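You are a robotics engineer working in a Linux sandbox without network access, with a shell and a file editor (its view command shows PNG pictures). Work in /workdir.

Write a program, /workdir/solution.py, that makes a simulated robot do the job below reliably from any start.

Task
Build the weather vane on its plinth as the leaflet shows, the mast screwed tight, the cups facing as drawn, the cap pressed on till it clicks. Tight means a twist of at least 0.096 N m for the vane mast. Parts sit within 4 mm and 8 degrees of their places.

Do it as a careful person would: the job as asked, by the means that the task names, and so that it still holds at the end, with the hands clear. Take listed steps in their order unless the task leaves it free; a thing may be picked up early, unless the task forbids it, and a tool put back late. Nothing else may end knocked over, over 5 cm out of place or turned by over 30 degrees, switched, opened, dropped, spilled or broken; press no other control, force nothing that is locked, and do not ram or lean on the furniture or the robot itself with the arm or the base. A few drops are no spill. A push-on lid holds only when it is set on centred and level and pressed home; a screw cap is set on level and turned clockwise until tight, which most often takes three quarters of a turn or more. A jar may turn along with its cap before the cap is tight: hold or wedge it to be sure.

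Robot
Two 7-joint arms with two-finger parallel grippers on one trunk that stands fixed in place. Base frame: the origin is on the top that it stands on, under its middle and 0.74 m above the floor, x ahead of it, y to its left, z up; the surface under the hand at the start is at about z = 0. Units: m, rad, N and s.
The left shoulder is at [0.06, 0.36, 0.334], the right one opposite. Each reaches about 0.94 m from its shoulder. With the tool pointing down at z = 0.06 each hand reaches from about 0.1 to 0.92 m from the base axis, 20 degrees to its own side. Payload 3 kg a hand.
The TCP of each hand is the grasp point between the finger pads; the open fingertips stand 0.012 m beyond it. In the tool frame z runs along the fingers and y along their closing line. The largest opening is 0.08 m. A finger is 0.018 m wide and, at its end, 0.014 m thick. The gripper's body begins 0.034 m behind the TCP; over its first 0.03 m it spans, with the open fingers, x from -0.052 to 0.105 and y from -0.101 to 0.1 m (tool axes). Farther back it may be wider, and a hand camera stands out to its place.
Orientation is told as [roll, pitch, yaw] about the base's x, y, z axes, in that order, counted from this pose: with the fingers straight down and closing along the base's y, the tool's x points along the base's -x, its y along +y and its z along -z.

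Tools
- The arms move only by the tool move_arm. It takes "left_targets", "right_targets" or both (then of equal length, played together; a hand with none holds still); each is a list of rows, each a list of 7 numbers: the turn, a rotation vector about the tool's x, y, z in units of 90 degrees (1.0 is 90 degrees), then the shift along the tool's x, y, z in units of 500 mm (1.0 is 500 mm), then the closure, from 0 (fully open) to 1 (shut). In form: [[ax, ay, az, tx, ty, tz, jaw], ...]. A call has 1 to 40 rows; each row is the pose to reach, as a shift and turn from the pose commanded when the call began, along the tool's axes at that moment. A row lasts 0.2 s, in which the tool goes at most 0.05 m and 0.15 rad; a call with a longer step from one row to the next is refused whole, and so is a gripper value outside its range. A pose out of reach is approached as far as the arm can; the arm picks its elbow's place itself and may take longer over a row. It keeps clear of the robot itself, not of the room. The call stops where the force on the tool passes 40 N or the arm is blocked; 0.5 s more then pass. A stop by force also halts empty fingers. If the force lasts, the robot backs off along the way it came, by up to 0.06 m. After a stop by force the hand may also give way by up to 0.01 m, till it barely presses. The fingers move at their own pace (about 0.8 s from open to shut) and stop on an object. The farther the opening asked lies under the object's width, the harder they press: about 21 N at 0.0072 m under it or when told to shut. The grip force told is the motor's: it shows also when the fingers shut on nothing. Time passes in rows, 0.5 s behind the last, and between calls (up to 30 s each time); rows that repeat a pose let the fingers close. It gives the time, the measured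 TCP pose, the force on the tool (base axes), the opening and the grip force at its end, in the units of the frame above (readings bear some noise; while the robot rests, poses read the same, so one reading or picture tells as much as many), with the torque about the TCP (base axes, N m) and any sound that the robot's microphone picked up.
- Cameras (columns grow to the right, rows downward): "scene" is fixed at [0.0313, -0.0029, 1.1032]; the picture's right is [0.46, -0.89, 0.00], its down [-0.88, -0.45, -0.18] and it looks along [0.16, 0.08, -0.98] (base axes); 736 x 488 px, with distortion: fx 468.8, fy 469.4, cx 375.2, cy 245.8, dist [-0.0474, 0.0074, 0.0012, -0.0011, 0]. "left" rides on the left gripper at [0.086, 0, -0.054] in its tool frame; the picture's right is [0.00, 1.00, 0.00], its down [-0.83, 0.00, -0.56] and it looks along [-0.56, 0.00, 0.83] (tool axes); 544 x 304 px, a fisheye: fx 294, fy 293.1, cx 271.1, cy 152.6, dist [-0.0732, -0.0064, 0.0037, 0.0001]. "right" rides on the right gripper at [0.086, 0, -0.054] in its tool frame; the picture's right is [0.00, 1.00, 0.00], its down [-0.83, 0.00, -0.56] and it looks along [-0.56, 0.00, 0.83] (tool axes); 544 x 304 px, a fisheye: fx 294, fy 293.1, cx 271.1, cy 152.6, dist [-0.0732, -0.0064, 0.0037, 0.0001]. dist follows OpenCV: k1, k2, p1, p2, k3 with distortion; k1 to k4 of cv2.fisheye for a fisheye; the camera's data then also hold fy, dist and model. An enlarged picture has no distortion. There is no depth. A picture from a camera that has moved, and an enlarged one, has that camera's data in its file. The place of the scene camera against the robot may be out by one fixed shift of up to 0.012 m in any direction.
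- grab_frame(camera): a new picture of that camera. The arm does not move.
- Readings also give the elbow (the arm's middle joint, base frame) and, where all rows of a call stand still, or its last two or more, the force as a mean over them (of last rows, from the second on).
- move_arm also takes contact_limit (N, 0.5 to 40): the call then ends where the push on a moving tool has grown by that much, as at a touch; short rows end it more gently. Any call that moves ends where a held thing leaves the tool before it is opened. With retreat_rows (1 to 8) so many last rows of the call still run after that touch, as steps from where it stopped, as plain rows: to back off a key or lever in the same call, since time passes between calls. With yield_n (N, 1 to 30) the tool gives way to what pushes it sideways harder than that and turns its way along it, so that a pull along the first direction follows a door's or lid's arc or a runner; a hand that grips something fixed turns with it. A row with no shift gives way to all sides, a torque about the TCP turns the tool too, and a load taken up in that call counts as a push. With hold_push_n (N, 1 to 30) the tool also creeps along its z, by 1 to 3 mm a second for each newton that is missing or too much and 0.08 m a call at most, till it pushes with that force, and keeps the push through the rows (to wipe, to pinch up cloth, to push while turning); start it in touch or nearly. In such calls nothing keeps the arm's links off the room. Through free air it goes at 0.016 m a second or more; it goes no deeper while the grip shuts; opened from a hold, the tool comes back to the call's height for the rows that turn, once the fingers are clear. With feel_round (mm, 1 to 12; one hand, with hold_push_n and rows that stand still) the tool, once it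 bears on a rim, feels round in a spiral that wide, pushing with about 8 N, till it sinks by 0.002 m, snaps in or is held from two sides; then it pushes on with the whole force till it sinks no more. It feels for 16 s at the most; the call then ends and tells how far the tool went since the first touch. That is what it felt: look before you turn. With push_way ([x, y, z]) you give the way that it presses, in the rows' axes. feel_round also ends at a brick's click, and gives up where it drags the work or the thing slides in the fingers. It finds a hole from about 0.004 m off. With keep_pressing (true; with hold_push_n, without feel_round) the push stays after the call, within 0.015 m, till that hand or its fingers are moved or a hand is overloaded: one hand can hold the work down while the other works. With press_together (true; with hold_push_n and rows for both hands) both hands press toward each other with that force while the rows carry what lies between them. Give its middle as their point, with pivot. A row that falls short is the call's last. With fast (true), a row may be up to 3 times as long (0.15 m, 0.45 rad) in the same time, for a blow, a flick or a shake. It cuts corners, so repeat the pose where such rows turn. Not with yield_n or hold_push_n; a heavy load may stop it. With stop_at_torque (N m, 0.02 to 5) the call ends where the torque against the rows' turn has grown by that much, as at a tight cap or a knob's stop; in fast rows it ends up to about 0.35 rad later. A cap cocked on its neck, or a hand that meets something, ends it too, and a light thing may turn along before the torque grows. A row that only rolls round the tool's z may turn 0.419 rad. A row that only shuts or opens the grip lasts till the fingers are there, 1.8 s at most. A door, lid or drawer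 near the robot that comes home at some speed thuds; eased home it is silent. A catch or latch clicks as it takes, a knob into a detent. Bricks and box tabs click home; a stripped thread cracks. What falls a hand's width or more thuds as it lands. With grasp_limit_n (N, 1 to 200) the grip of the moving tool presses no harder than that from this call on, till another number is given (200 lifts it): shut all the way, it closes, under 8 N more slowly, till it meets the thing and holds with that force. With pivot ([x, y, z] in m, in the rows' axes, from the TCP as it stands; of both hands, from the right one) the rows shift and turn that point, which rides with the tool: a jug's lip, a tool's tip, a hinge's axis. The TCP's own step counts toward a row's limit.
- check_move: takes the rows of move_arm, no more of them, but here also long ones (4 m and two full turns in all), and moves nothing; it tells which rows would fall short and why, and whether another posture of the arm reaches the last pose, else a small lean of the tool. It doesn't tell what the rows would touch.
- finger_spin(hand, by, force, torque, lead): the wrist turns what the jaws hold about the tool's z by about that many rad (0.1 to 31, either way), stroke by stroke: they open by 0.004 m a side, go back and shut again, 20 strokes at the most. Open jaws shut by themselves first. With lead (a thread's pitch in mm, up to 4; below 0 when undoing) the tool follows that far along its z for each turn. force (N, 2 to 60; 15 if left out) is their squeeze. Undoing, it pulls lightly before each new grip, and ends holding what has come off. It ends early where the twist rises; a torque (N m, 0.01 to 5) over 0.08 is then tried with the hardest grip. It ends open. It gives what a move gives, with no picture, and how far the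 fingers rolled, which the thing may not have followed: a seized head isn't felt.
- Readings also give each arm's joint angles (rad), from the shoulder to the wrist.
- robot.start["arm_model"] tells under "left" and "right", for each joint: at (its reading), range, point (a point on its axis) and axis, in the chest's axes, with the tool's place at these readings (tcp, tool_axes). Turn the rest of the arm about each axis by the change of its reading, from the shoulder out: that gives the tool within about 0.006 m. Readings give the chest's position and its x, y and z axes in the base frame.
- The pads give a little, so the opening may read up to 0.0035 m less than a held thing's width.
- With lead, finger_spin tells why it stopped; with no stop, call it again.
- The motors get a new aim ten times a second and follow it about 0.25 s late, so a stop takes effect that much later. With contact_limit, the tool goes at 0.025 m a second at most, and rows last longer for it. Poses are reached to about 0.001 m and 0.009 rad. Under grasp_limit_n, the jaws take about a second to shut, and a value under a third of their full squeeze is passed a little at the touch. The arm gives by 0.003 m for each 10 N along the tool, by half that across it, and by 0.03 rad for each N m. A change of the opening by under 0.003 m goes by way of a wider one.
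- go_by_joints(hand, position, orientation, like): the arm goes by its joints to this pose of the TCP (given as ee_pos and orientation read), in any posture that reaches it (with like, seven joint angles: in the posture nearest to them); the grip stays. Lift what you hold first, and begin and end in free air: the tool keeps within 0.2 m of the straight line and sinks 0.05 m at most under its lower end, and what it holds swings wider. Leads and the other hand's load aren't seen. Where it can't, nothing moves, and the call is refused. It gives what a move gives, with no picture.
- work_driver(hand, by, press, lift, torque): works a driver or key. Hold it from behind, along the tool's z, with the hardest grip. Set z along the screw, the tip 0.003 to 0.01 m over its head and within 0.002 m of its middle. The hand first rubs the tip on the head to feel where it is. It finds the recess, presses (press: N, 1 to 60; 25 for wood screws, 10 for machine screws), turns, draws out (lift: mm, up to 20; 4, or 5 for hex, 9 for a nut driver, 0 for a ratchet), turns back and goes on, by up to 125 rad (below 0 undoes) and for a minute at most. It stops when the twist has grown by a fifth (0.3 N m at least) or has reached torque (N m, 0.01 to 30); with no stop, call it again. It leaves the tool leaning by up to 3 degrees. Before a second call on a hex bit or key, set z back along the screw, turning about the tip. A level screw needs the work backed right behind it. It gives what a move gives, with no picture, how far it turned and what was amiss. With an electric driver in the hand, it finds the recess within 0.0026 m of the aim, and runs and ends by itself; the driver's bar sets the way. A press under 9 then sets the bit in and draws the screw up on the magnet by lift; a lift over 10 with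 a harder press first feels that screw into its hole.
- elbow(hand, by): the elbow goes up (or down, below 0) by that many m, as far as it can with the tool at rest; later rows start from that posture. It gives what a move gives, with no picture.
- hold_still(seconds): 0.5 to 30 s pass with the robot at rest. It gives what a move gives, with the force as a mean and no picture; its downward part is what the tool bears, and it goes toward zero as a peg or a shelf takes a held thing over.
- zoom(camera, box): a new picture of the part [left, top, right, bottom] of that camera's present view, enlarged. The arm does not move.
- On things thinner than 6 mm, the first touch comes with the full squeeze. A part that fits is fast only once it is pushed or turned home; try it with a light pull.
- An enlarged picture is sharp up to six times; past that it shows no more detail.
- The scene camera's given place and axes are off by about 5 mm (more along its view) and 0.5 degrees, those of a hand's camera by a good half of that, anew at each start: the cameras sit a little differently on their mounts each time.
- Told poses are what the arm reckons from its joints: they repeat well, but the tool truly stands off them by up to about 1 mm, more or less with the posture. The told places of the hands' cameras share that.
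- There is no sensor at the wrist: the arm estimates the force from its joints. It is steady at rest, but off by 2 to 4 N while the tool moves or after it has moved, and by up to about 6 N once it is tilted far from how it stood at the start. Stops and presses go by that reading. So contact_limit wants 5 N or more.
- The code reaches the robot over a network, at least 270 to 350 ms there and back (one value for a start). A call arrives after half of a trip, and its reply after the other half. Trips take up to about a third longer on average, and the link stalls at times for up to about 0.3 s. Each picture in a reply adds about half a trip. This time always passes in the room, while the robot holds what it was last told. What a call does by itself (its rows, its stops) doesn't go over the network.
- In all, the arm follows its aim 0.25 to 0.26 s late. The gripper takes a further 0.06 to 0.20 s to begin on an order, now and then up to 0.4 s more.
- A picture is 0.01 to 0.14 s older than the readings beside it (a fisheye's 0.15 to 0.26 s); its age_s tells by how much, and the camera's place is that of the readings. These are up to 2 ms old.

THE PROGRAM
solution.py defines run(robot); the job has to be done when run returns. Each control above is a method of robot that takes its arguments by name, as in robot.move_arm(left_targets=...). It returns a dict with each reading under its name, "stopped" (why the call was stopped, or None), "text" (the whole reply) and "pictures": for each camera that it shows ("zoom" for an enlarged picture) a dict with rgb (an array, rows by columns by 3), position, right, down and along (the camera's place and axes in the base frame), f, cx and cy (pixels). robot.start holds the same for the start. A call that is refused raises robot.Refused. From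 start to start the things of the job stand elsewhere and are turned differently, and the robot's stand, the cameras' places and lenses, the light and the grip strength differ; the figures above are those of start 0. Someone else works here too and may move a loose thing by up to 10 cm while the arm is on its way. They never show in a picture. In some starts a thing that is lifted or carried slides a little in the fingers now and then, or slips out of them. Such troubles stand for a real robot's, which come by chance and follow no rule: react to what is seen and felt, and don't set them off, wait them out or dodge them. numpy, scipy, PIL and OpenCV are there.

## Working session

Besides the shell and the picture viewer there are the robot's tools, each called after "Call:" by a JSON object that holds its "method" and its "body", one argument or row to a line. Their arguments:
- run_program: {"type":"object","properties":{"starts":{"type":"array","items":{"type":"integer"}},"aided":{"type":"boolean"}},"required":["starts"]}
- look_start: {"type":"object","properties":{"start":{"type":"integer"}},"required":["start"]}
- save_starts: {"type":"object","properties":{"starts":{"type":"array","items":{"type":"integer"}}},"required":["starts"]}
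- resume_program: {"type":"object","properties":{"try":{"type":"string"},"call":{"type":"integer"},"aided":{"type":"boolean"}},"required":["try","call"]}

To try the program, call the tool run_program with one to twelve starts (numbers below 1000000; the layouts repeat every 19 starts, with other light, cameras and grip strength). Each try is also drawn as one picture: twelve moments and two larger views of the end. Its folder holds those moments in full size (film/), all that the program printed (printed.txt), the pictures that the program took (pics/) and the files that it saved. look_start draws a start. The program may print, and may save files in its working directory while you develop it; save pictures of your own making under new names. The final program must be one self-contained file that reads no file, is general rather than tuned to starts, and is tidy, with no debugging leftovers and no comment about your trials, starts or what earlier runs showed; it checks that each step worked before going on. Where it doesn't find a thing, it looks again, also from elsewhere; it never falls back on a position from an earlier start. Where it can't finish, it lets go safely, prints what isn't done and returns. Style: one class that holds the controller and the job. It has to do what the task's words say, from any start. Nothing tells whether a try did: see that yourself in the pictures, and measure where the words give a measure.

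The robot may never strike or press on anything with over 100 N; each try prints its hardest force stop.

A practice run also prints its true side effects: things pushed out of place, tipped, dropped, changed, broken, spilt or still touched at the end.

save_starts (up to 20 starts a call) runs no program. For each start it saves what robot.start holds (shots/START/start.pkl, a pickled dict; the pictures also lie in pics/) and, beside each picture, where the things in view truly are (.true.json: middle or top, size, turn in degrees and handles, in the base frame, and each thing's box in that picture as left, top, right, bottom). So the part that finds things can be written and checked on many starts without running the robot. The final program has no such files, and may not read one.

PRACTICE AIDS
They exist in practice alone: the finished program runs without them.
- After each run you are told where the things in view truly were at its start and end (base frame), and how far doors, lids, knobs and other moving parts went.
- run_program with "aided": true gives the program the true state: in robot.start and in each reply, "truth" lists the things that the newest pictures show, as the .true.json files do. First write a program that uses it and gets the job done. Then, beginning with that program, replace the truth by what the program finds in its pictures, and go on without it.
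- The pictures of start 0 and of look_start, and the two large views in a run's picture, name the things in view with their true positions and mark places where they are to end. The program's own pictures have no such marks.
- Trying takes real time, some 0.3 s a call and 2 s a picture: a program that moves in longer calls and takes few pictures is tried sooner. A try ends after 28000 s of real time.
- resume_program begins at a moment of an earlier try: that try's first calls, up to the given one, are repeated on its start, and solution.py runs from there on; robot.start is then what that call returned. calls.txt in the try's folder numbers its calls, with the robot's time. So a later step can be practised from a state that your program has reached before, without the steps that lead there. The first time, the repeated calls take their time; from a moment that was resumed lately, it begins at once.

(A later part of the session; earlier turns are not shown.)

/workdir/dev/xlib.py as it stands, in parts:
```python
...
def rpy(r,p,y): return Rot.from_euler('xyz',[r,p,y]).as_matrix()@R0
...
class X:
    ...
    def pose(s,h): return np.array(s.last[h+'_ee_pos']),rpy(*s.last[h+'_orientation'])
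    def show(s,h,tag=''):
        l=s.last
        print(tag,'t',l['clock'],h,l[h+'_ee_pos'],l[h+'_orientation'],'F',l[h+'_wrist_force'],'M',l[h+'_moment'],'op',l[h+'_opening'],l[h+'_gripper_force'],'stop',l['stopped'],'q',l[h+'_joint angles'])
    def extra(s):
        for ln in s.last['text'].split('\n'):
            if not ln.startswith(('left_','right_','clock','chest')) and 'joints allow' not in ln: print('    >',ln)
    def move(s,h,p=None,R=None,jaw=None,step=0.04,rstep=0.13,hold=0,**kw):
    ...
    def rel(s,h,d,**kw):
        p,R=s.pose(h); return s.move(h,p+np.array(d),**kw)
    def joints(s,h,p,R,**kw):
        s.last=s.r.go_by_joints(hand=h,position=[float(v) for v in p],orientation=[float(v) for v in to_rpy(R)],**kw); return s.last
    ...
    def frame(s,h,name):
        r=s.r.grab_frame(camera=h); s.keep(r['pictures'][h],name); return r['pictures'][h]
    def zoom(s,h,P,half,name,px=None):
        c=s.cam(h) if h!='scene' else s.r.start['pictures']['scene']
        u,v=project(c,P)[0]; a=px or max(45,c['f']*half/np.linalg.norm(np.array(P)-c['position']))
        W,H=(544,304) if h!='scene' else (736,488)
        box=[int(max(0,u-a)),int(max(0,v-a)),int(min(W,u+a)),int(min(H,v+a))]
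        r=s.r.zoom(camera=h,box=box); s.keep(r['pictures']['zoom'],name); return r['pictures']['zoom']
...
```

View /tmp/a.png

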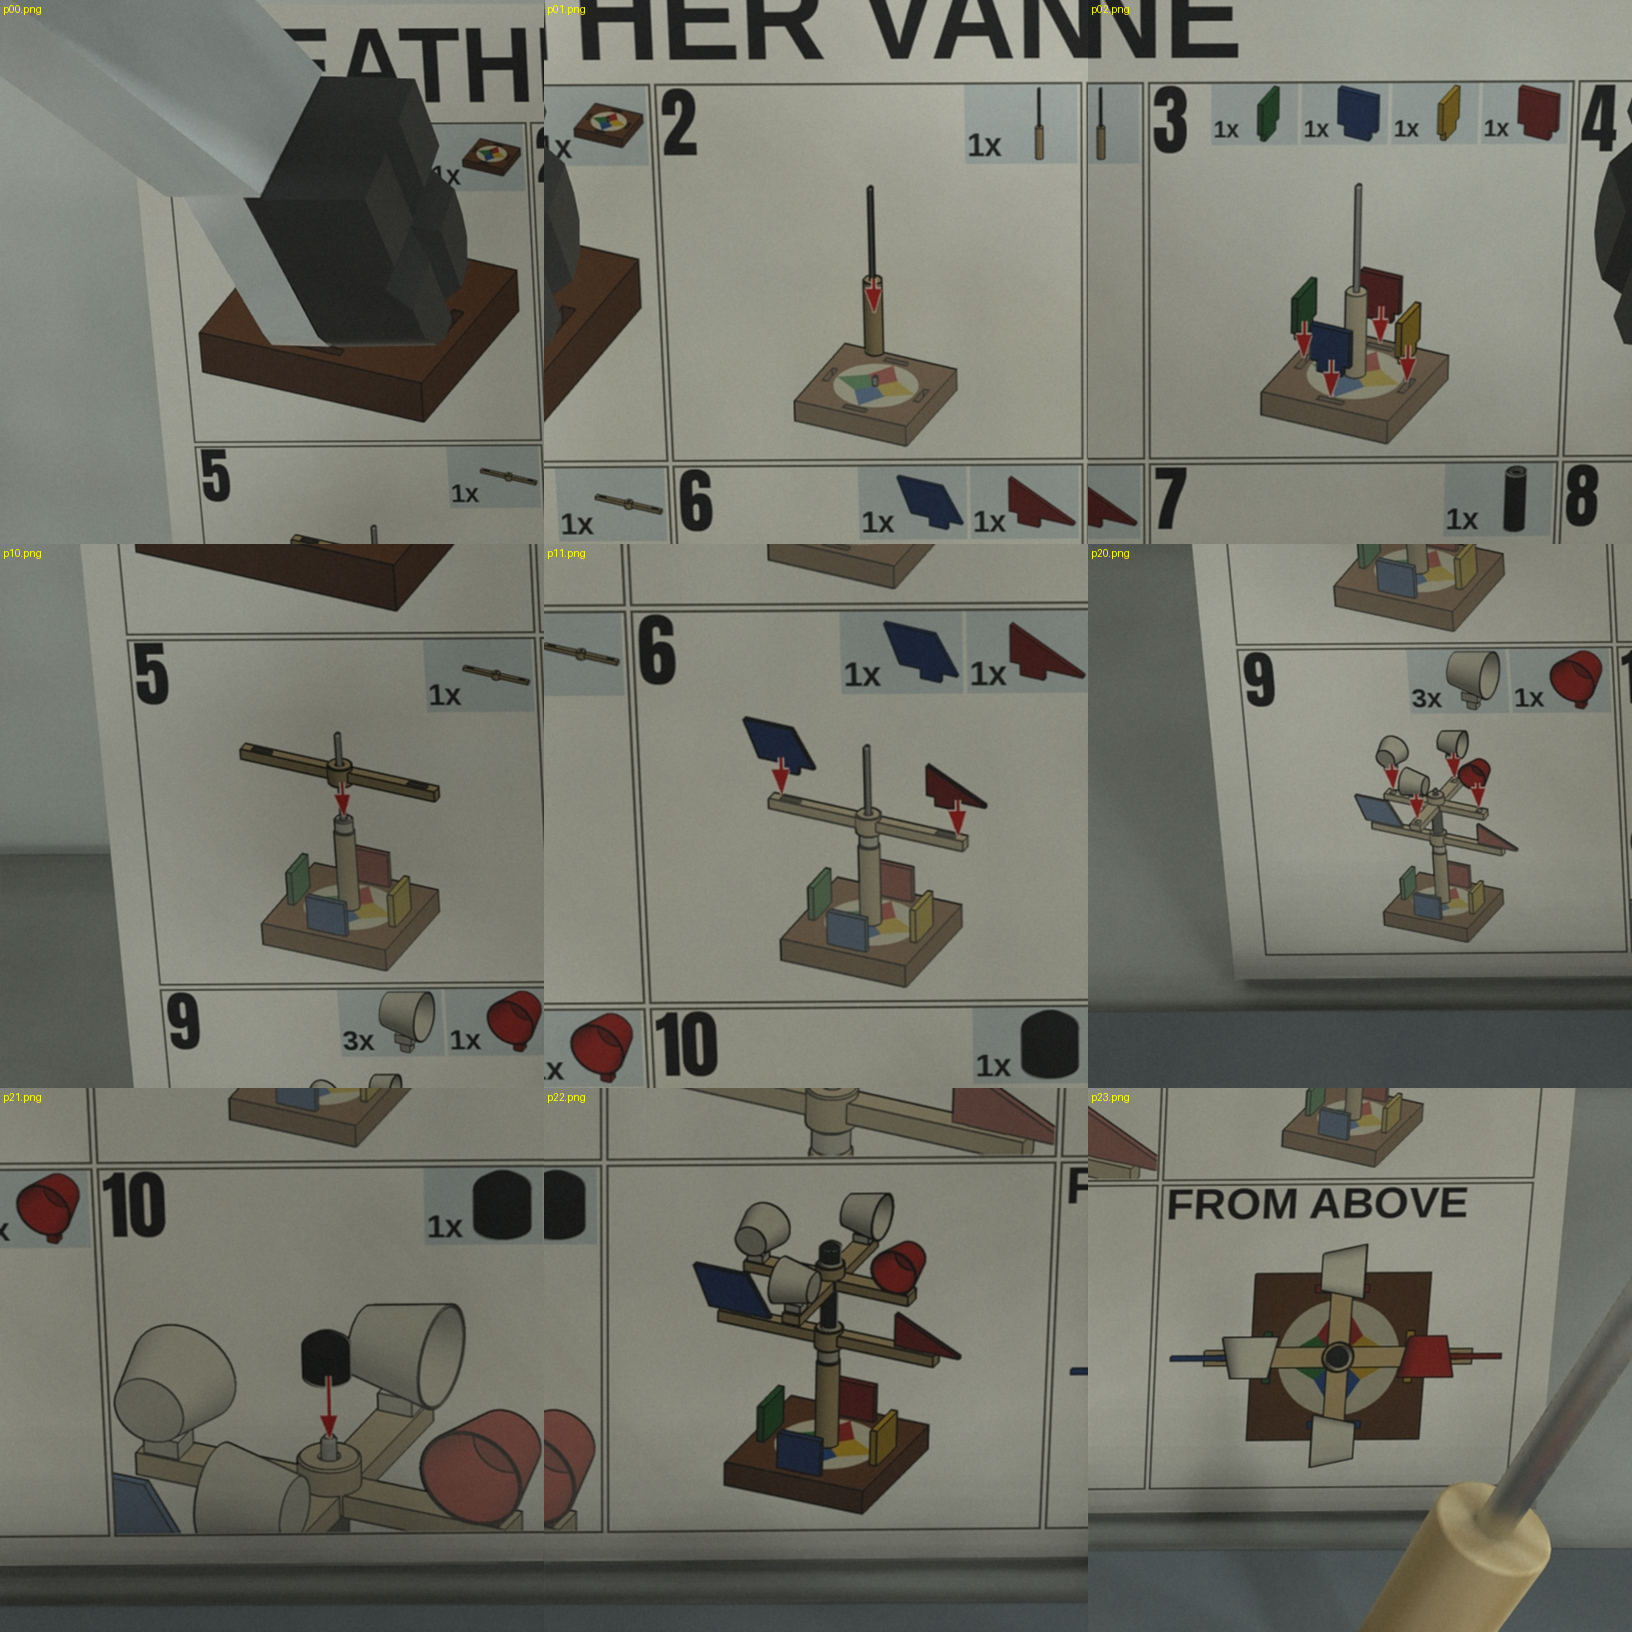

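View /tmp/b.png

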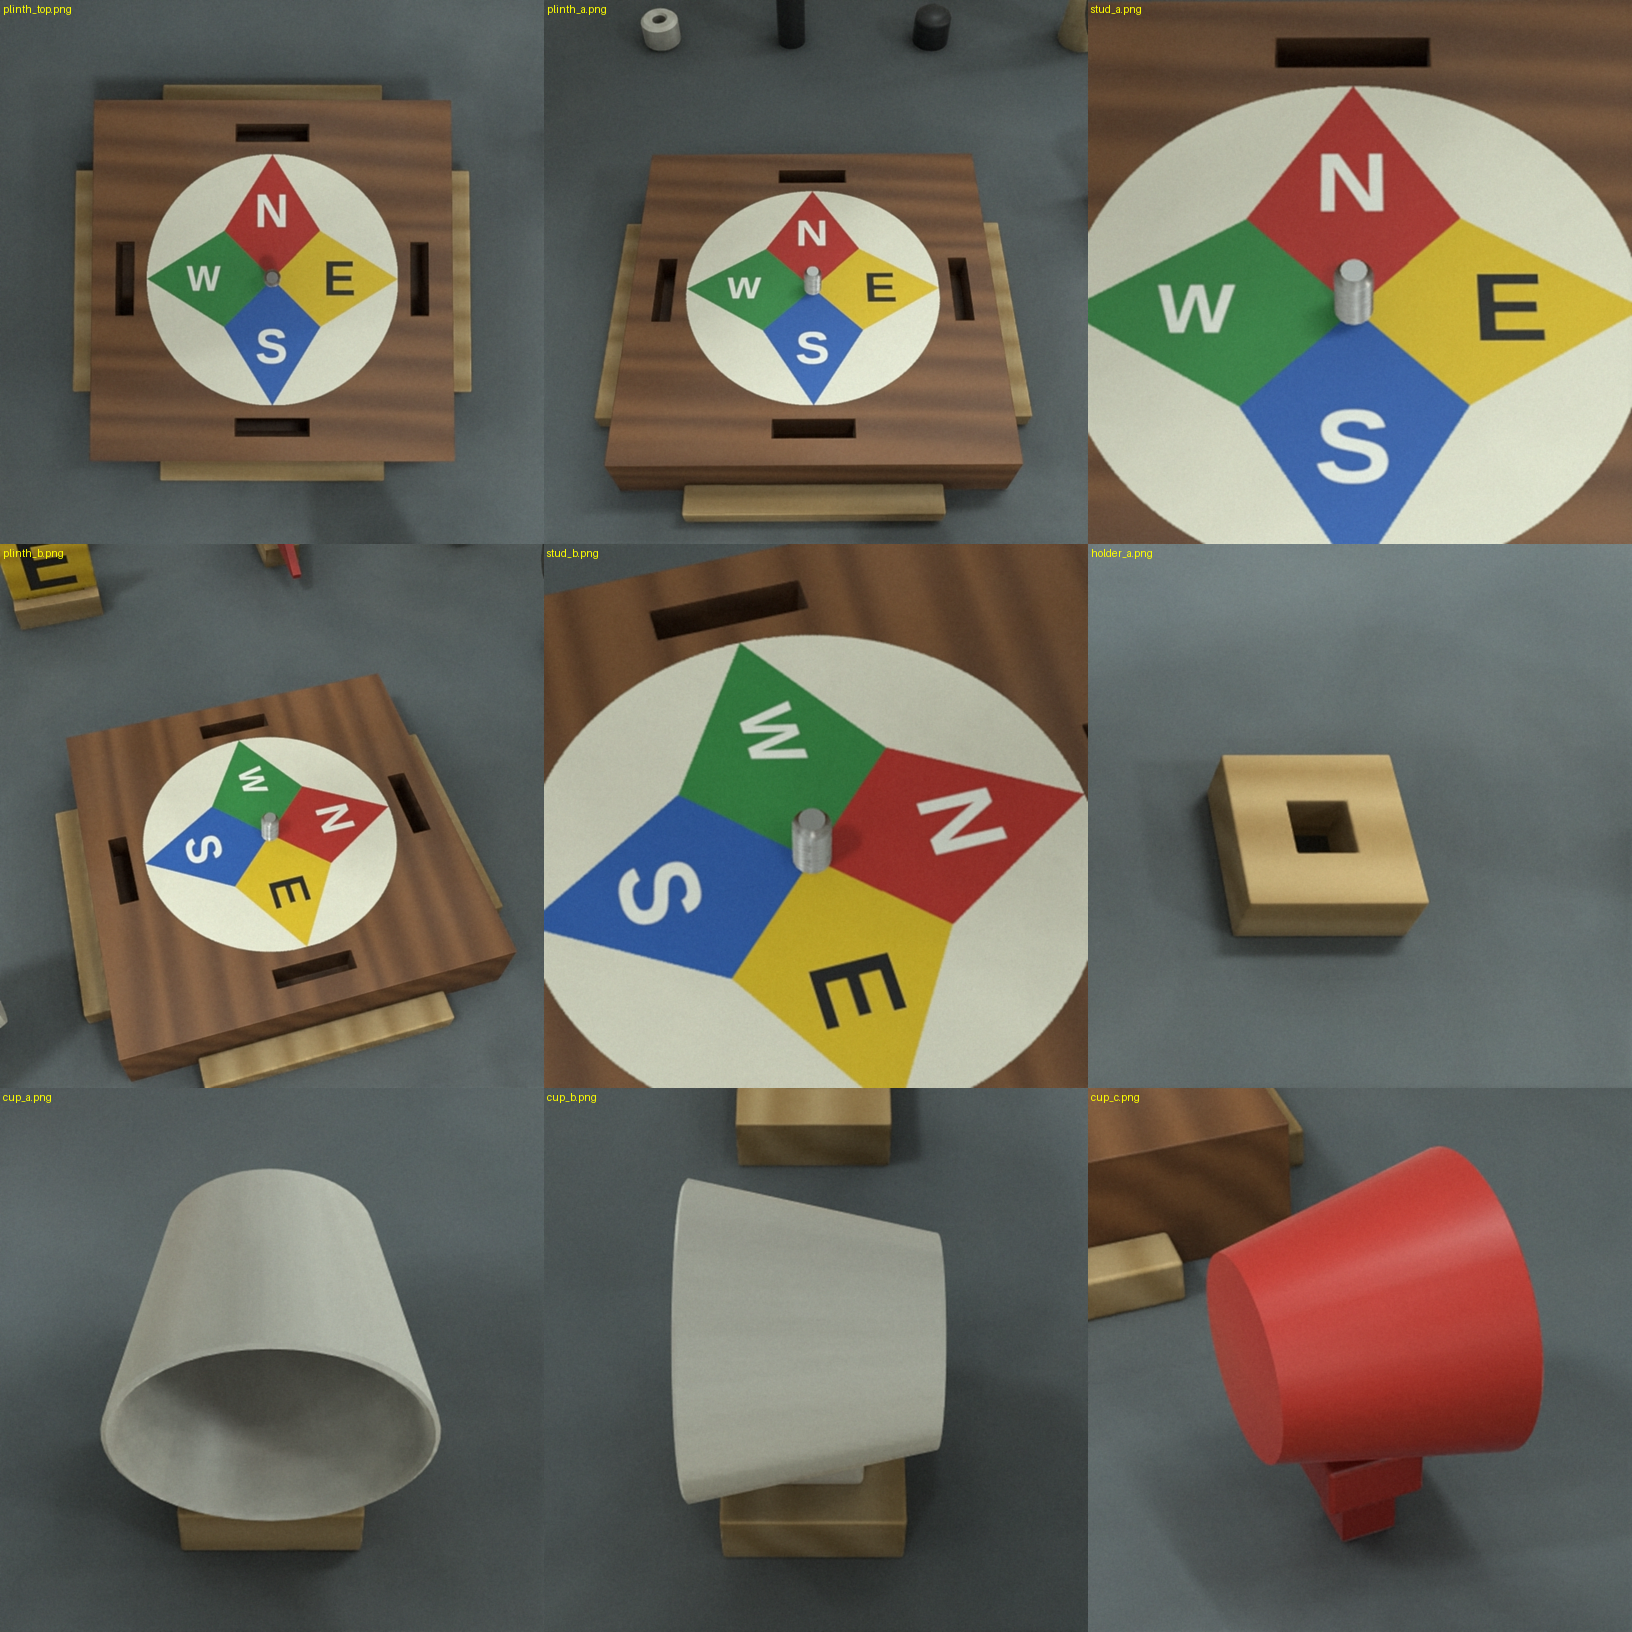

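View /tmp/c.png

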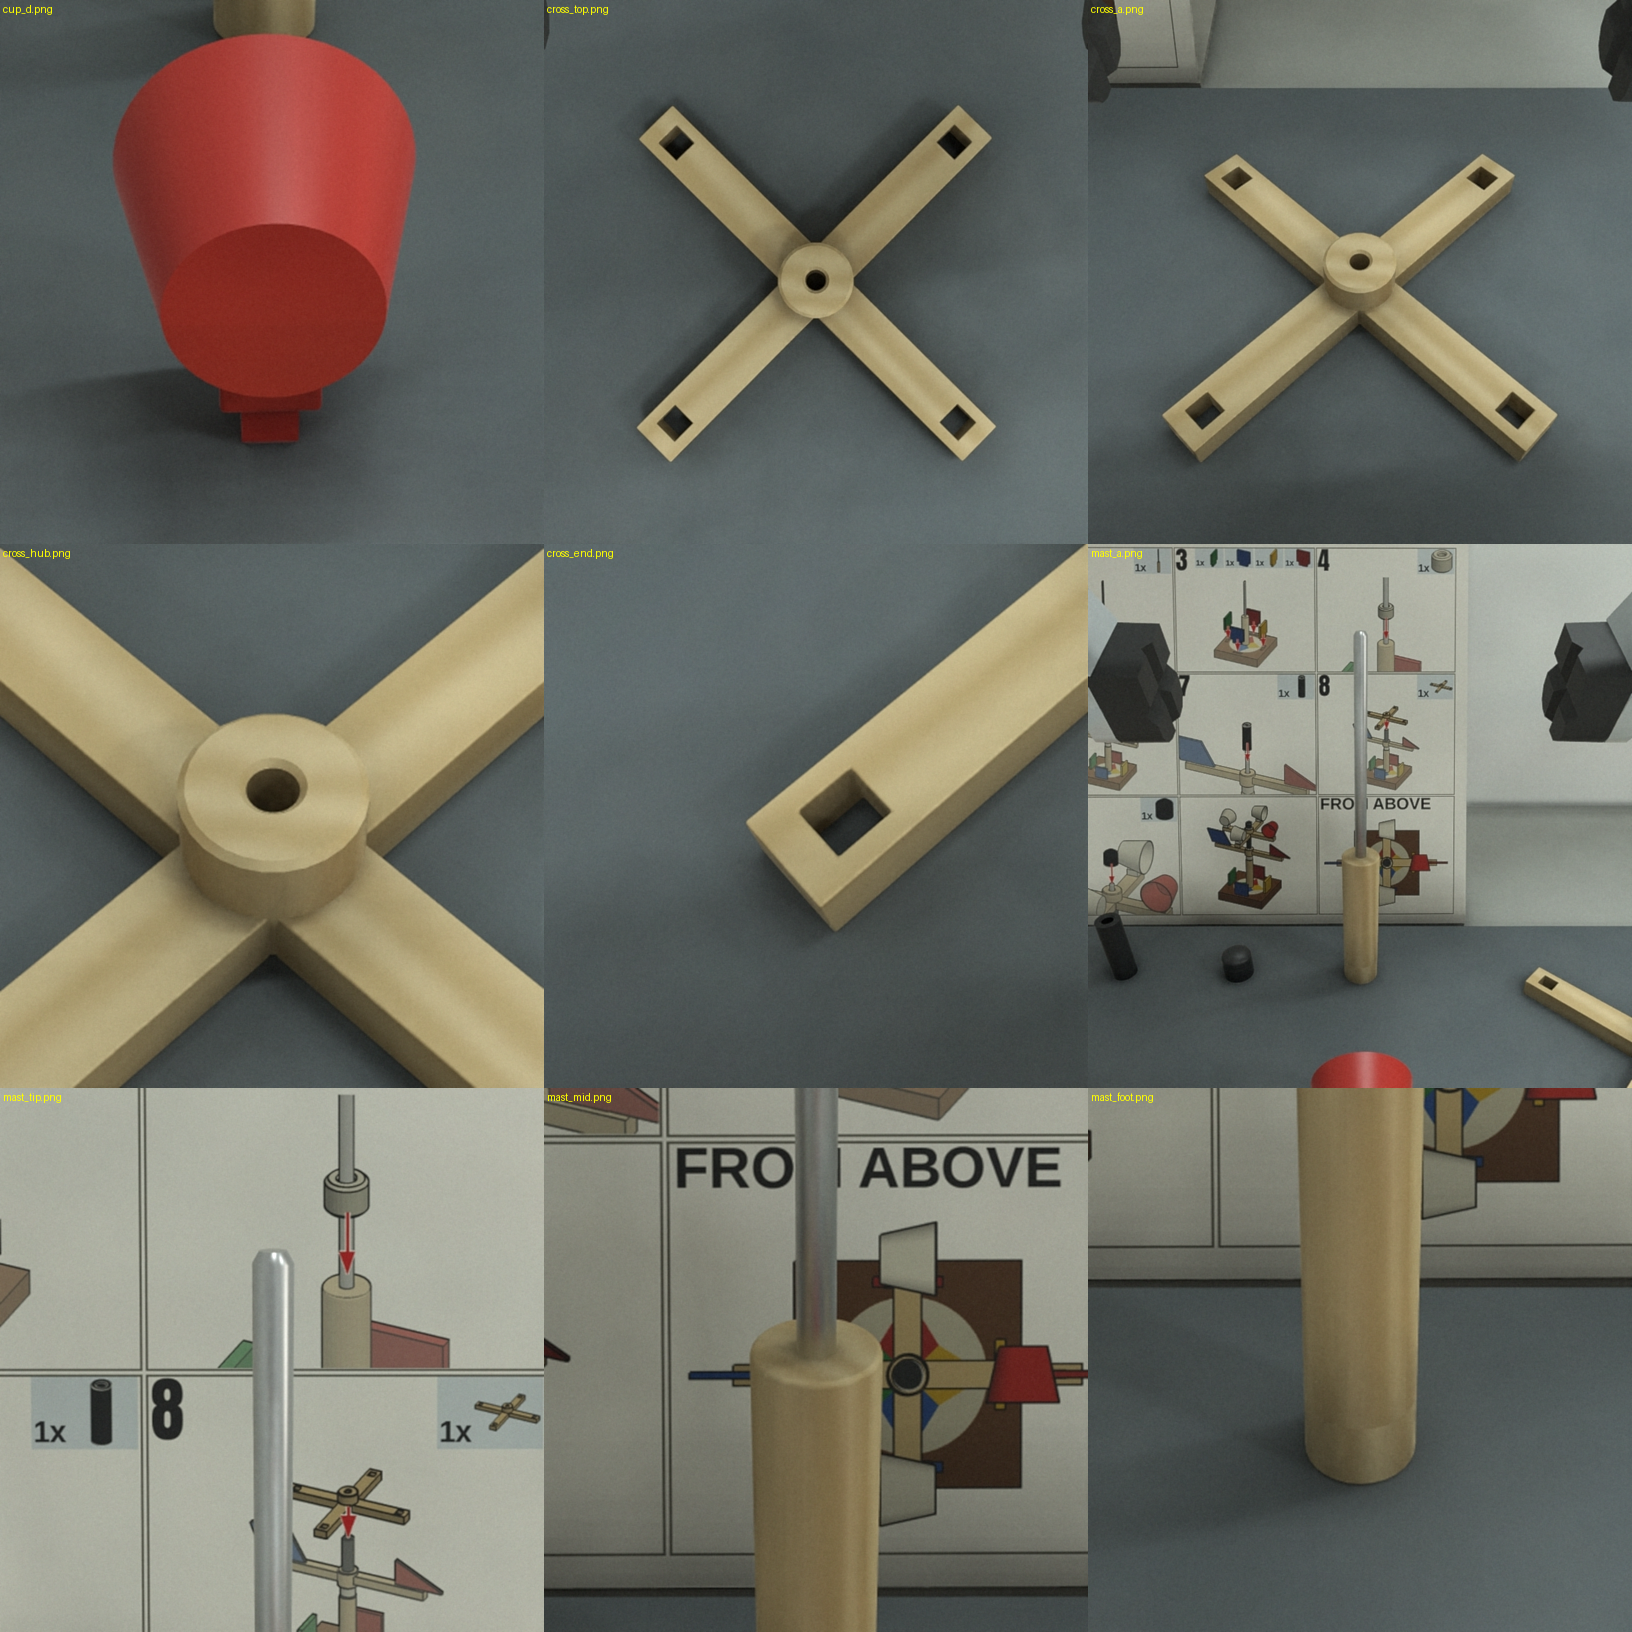

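View /tmp/d.png

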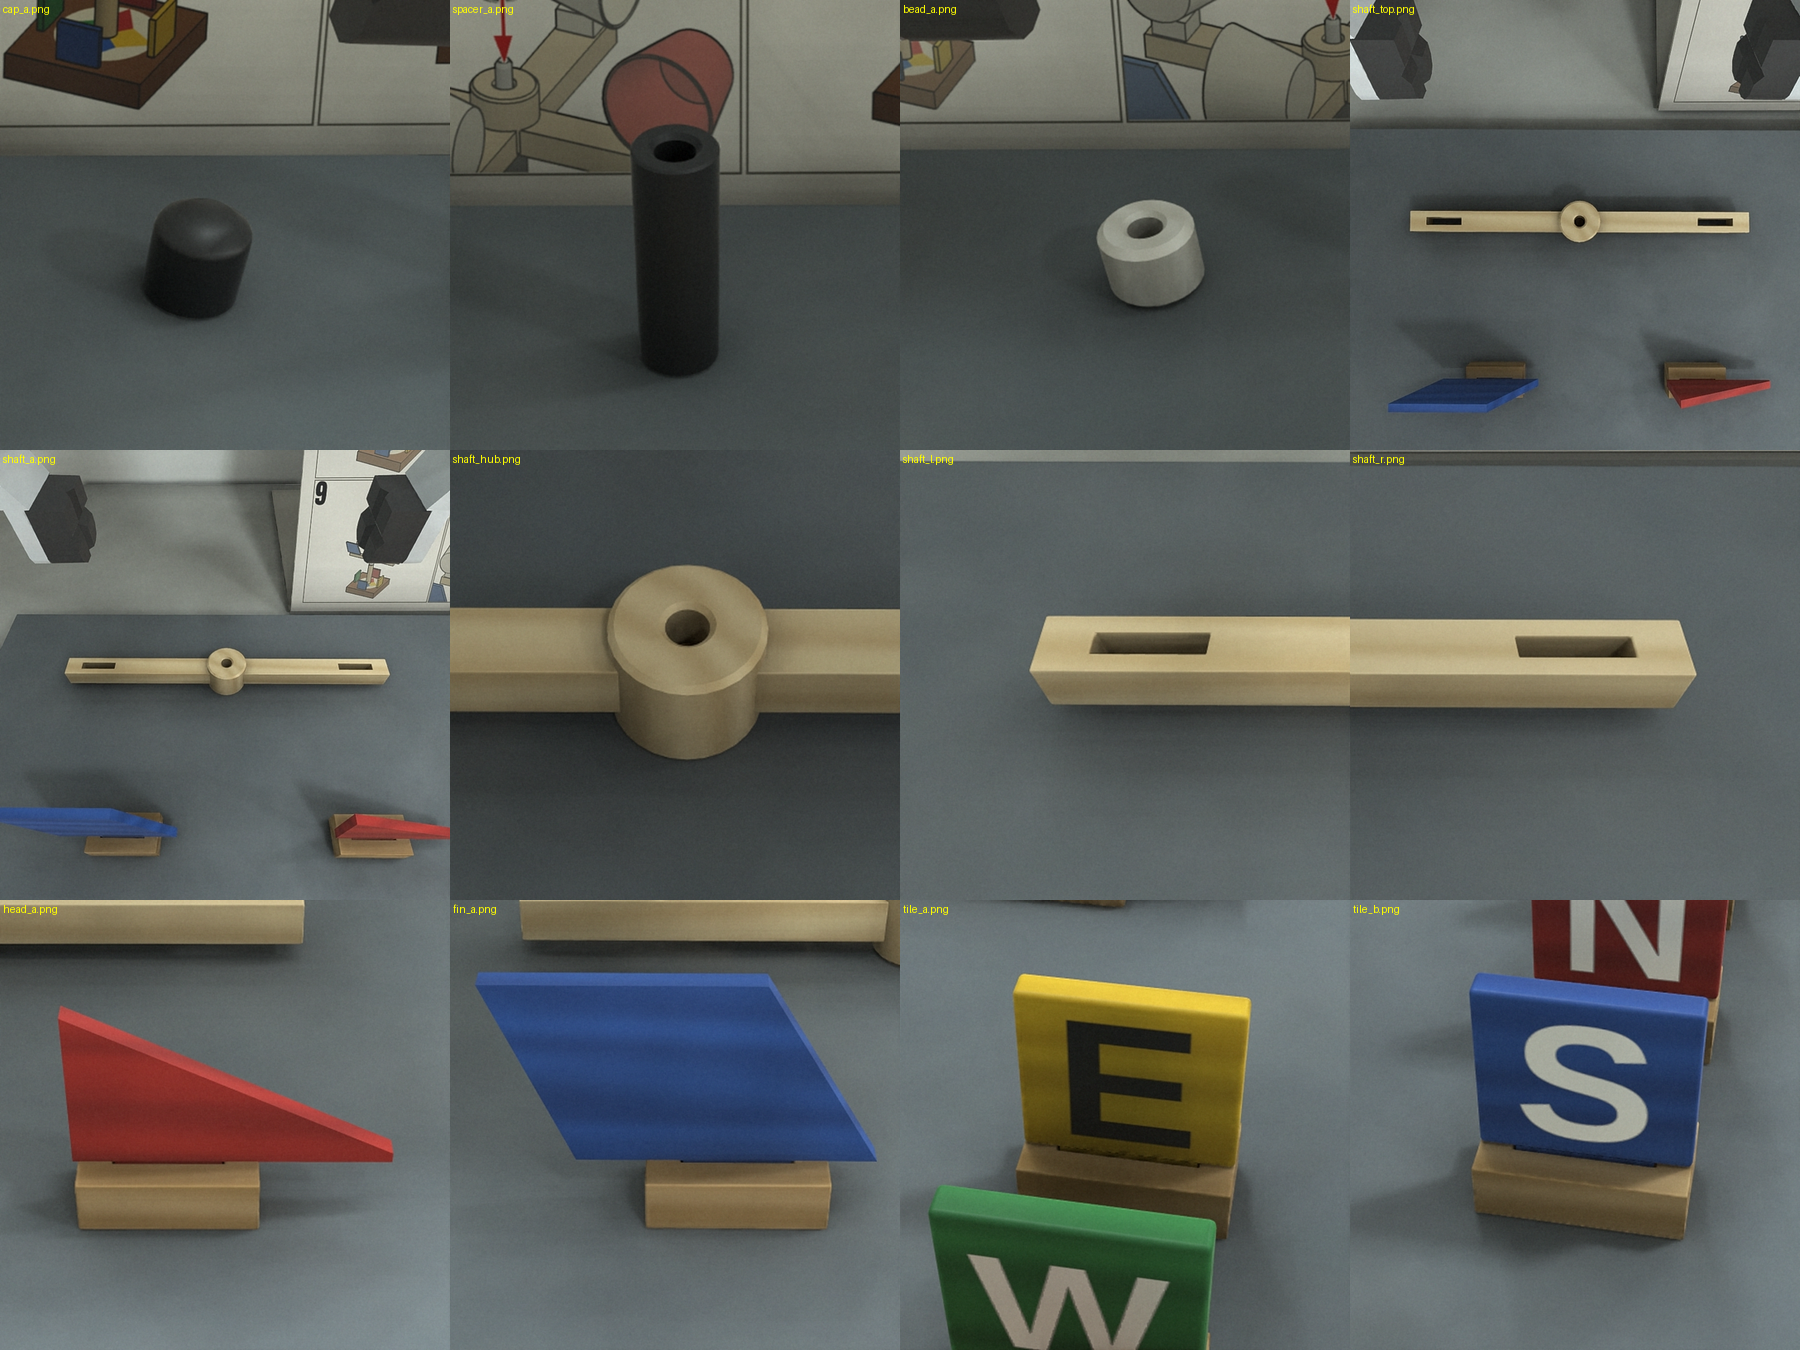

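```bash
cd /workdir; cat > dev/kin.py <<'EOF'
def skew(v):
    return np.array([[0,-v[2],v[1]],[v[2],0,-v[0]],[-v[1],v[0],0.]])
class Arm:
    def __init__(s,model,chest):
        s.at=np.array(model['at']); s.lo,s.hi=np.array(model['range']).T
        s.pt=np.array(model['point'])+chest; ax=np.array(model['axis']); s.ax=ax/np.linalg.norm(ax,axis=1)[:,None]
        s.tcp=np.array(model['tcp'])+chest
        u,_,v=np.linalg.svd(np.array(model['tool_axes']).T); s.R=u@v
        s.K=np.array([skew(a) for a in s.ax]); s.K2=s.K@s.K
    def fk(s,q):
        q=np.atleast_2d(q); n=len(q); R=np.tile(np.eye(3),(n,1,1)); t=np.zeros((n,3)); pts=np.zeros((n,7,3)); axs=np.zeros((n,7,3))
        for i in range(7):
            pts[:,i]=R@s.pt[i]+t; axs[:,i]=R@s.ax[i]
            d=(q[:,i]-s.at[i])[:,None,None]
            R=R@(np.eye(3)+np.sin(d)*s.K[i]+(1-np.cos(d))*s.K2[i]); t=pts[:,i]-R@s.pt[i]
        return R@s.tcp+t,R@s.R,pts,axs
    def ik(s,p,R,q0=None,iters=80,pull=True):
        p=np.atleast_2d(p); R=np.broadcast_to(R,(len(p),3,3)); sg=s.ax[0,2]
        if q0 is None:
            d=p-s.pt[0]; az=np.arctan2(d[:,1],d[:,0]); yaw=np.arctan2(-R[:,1,0]-R[:,0,1],-R[:,0,0]+R[:,1,1])
            q7=(sg*(az-yaw)+0.785+np.pi)%(2*np.pi)-np.pi-0.785
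            q=np.zeros((len(p),7)); q[:,0]=sg*az; q[:,3]=2.3; q[:,5]=0.9; q[:,6]=q7
        else: q=np.array(np.broadcast_to(q0,(len(p),7)))
        for it in range(iters):
            a,A,pts,axs=s.fk(q)
            e=np.concatenate([p-a,0.3*Rot.from_matrix(R@A.transpose(0,2,1)).as_rotvec()],1)
            J=np.concatenate([np.cross(axs,a[:,None]-pts),0.3*axs],2).transpose(0,2,1)
            Jp=J.transpose(0,2,1)@np.linalg.inv(J@J.transpose(0,2,1)+1e-4*np.eye(6))
            g=np.zeros_like(q)
            if pull and it<iters-10:
                g[:,2]=-0.3*q[:,2]; g[:,4]=-0.1*q[:,4]
                g+=2*(np.maximum(0,s.lo+0.3-q)-np.maximum(0,q-s.hi+0.3))
            dq=g+(Jp@(e-(J@g[...,None])[...,0])[...,None])[...,0]
            dq*=np.minimum(1,0.3/(np.abs(dq).max(1,keepdims=True)+1e-9))
            q=np.clip(q+dq,s.lo+0.03,s.hi-0.03)
        return q,np.linalg.norm(e,axis=1)
def setup(x):
    st=x.r.start if 'arm_model' in x.r.start else None
    x.arm={h:Arm(st['arm_model'][h],np.array(st['chest position'])) for h in('left','right')}
def goto(x,h,p,R):
    q,e=x.arm[h].ik(p,R); print('plan',q[0].round(3),e.round(4))
    x.joints(h,p,R,like=[float(v) for v in q[0]]); x.show(h,'goto')
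EOF
cat > dev/e2.py <<'EOF'
def run(robot):
    x=X(robot); setup(x)
    goto(x,'right',[0.40,-0.25,0.30],rpy(0,0,0))
    goto(x,'left',[0.35,0.10,0.28],rpy(0,0,0))
    # right camera looks at left hand from -y side
    goto(x,'right',[0.35,-0.17,0.27],rpy(0,-0.8,1.57))
    x.zoom('right',[0.33,0.10,0.36],0.15,'hand_side'); x.frame('right','hand_side_full')
    x.zoom('right',[0.35,0.10,0.29],0.03,'finger_side')
    x.zoom('right',[0.27,0.10,0.34],0.04,'cam_side')
    x.move('left',R=rpy(0,0,1.57)); x.show('left')
    x.zoom('right',[0.35,0.10,0.36],0.15,'hand_front'); x.zoom('right',[0.35,0.10,0.29],0.06,'finger_front')
    x.move('left',jaw=1,hold=5); x.show('left'); x.zoom('right',[0.35,0.10,0.29],0.04,'finger_shut'); x.frame('left','own_shut'); x.zoom('left',x.pose('left')[0],0.03,'own_shut_z')
    x.move('left',jaw=0.85,hold=5); x.show('left'); x.zoom('right',[0.35,0.10,0.29],0.04,'finger_12'); x.zoom('left',x.pose('left')[0],0.03,'own_12_z')
    x.move('left',R=rpy(0,0,-0.7),jaw=0); x.show('left')
    x.zoom('right',[0.35,0.10,0.36],0.15,'hand_back')
    x.zoom('right',[0.35,0.10,0.29],0.05,'finger_back')
    goto(x,'right',[0.40,-0.30,0.30],rpy(0,0,0))
    # small move behaviour
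    x.move('left',[0.305,0.0,0.2],rpy(0,0,0)); x.show('left','big')
    for i in range(3):
        x.move('left',[0.305,0.0,0.2],rpy(0,0,0)); x.show('left','fix')
    x.last=robot.hold_still(seconds=2); x.show('left','still')
    for d in [(0.0003,0,0),(0.0003,0,0),(0,0.0003,0),(0,0.0003,0),(-0.0003,0,0),(0,-0.0003,0),(0,0,-0.002),(0,0,-0.002),(0,0,-0.004),(0,0,-0.01),(0,0,0.01)]:
        x.rel('left',d); x.show('left',str(d))
    x.rel('left',(0,0,-0.01),contact_limit=6); x.show('left','cl'); x.extra()
    x.move('left',[0.245,0.25,0.15],rpy(0,0,0)); x.show('left','near'); x.extra()
    x.move('left',[0.245,0.33,0.15],rpy(0,0,0)); x.show('left','near'); x.extra()
    r=robot.check_move(left_targets=[[0,0,0,0.1,0,0.1,0]]); print(r)
    r=robot.check_move(left_targets=[[0,0,0,-0.1,0,0.0,0]]); print(r)
    x.move('left',[0.45,0.33,0.25],rpy(0,0,0)); x.show('left','far'); x.extra()
EOF
cat dev/xlib.py dev/kin.py dev/e2.py > solution.py
```

```text
(no output)
```

Call:
{"method": "run_program", "body": {
  "starts": [14]
}}

```text
start 14: the program ran to its end; ended at 65 s after 43 calls; force stops 0; side effects: none; picture: runs/004_start14/film.png
truly, at the start (base frame, m): north tile middle [0.245, 0.265, 0.044], turned 0.0 degrees; east tile middle [0.245, 0.165, 0.044], turned 0.0 degrees; south tile middle [0.245, 0.315, 0.044], turned 0.0 degrees; west tile middle [0.245, 0.215, 0.044], turned 0.0 degrees; bearing bead middle [0.47, 0.07, 0.026], turned -90.0 degrees; arrow shaft middle [0.455, 0.255, 0.029], turned -90.0 degrees; arrow head middle [0.36, 0.173, 0.041], turned -90.0 degrees; tail fin middle [0.36, 0.315, 0.044], turned -90.0 degrees; spacer tube middle [0.47, 0.005, 0.04], turned -90.0 degrees; rotor cross middle [0.405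, -0.295, 0.03], turned -45.0 degrees; wind cup middle [0.355, -0.141, 0.047], turned 92.0 degrees; wind cup middle [0.191, -0.044, 0.047], turned -72.0 degrees; wind cup middle [0.245, -0.225, 0.048], turned -90.0 degrees; wind cup middle [0.245, -0.375, 0.048], turned -90.0 degrees; vane mast middle [0.47, -0.14, 0.115], turned -90.0 degrees; spindle cap middle [0.47, -0.065, 0.028], turned -90.0 degrees
truly, at the end (base frame, m): north tile middle [0.245, 0.265, 0.044], turned 0.0 degrees; east tile middle [0.245, 0.165, 0.044], turned 0.0 degrees; south tile middle [0.245, 0.315, 0.044], turned 0.0 degrees; west tile middle [0.245, 0.215, 0.044], turned 0.0 degrees; bearing bead middle [0.47, 0.07, 0.026], turned -90.0 degrees; arrow shaft middle [0.455, 0.255, 0.029], turned -90.0 degrees; arrow head middle [0.36, 0.173, 0.041], turned -90.0 degrees; tail fin middle [0.36, 0.315, 0.044], turned -90.0 degrees; spacer tube middle [0.47, 0.005, 0.04], turned -90.0 degrees; rotor cross middle [0.405, -0.295, 0.03], turned -45.0 degrees; wind cup middle [0.355, -0.141, 0.047], turned 92.0 degrees; wind cup middle [0.191, -0.044, 0.047], turned -72.0 degrees; wind cup middle [0.245, -0.225, 0.048], turned -90.0 degrees; wind cup middle [0.245, -0.375, 0.048], turned -90.0 degrees; vane mast middle [0.47, -0.14, 0.115], turned -90.0 degrees; spindle cap middle [0.47, -0.065, 0.028], turned -90.0 degrees
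9 0.0 stop None q [0.538, -0.129, 0.443, 2.597, 0.087, 0.66, 0.904]
(0, 0, -0.002) t 53.4 left [0.3049, 0.0009, 0.1965] [-0.002, -0.004, -0.004] F [0.4, 0.8, -0.8] M [-0.03, 0.02, 0.05] op 0.0799 0.1 stop None q [0.536, -0.124, 0.445, 2.597, 0.086, 0.654, 0.908]
(0, 0, -0.004) t 54.6 left [0.3052, 0.0008, 0.1929] [-0.002, -0.004, -0.004] F [0.8, 0.5, -1.9] M [0.1, -0.05, 0.18] op 0.0799 0.0 stop None q [0.534, -0.113, 0.447, 2.601, 0.079, 0.642, 0.911]
(0, 0, -0.01) t 55.7 left [0.3055, 0.0006, 0.1821] [-0.002, -0.004, -0.004] F [0.6, -1.1, -0.4] M [0.16, -0.02, 0.29] op 0.0799 0.1 stop None q [0.531, -0.084, 0.45, 2.604, 0.061, 0.611, 0.925]
(0, 0, 0.01) t 56.9 left [0.3052, 0.0007, 0.1924] [-0.003, -0.004, -0.004] F [1.6, 0.1, -2.1] M [0.01, 0.13, -0.11] op 0.0799 0.0 stop None q [0.534, -0.113, 0.447, 2.601, 0.079, 0.641, 0.911]
cl t 58.1 left [0.3054, 0.0004, 0.1827] [-0.002, -0.004, -0.004] F [0.6, 2.3, -0.3] M [-0.11, -0.02, 0.32] op 0.0799 0.0 stop None q [0.529, -0.086, 0.45, 2.604, 0.063, 0.613, 0.923]
near t 61.2 left [0.2578, 0.1953, 0.1573] [0.004, 0.0, 0.003] F [1.5, 0.4, -1.3] M [0.15, 0.1, 0.02] op 0.0799 0.0 stop None q [-0.283, -1.574, 1.426, 3.032, 1.424, 1.59, -0.171]
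    > left hand out of reach, approached as far as the arm can: row 6 (row 6: joint 4 at its end (1 is at the shoulder); short by 0.02 m and 0.0 rad)
near t 62.4 left [0.2581, 0.1983, 0.1574] [0.002, 0.002, 0.003] F [1.7, 1.7, -1.1] M [-0.1, 0.16, 0.09] op 0.0799 0.1 stop None q [-0.305, -1.723, 1.464, 3.033, 1.478, 1.735, -0.194]
    > left hand out of reach, approached as far as the arm can: row 1 (row 1: joint 2, 4 at its end (1 is at the shoulder); short by 0.031 m and 0.0 rad)
{'stopped': None, 'text': 'left hand would fall short: row 1 (row 1: joint 2, 4 at its end (1 is at the shoulder); short by 0.07 m and 0.0 rad; another posture of the arm reaches the last pose)', 'left hand would fall short': 'row 1 (row 1: joint 2, 4 at its end (1 is at the shoulder); short by 0.07 m and 0.0 rad; another posture of the arm reaches the last pose)', 'pictures': {}}
{'stopped': None, 'text': 'every row is in reach', 'every row is in reach': '', 'pictures': {}}
far t 64.4 left [0.3054, 0.2303, 0.1799] [0.002, 0.003, 0.004] F [0.4, 0.5, -1.3] M [-0.07, 0.16, 0.02] op 0.0799 0.0 stop None q [-0.576, -1.524, 1.332, 2.958, 1.326, 1.571, -0.394]
    > left hand out of reach, approached as far as the arm can: row 2 (row 2: the arm would meet the robot's body; short by 0.01 m and 0.0 rad)
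```

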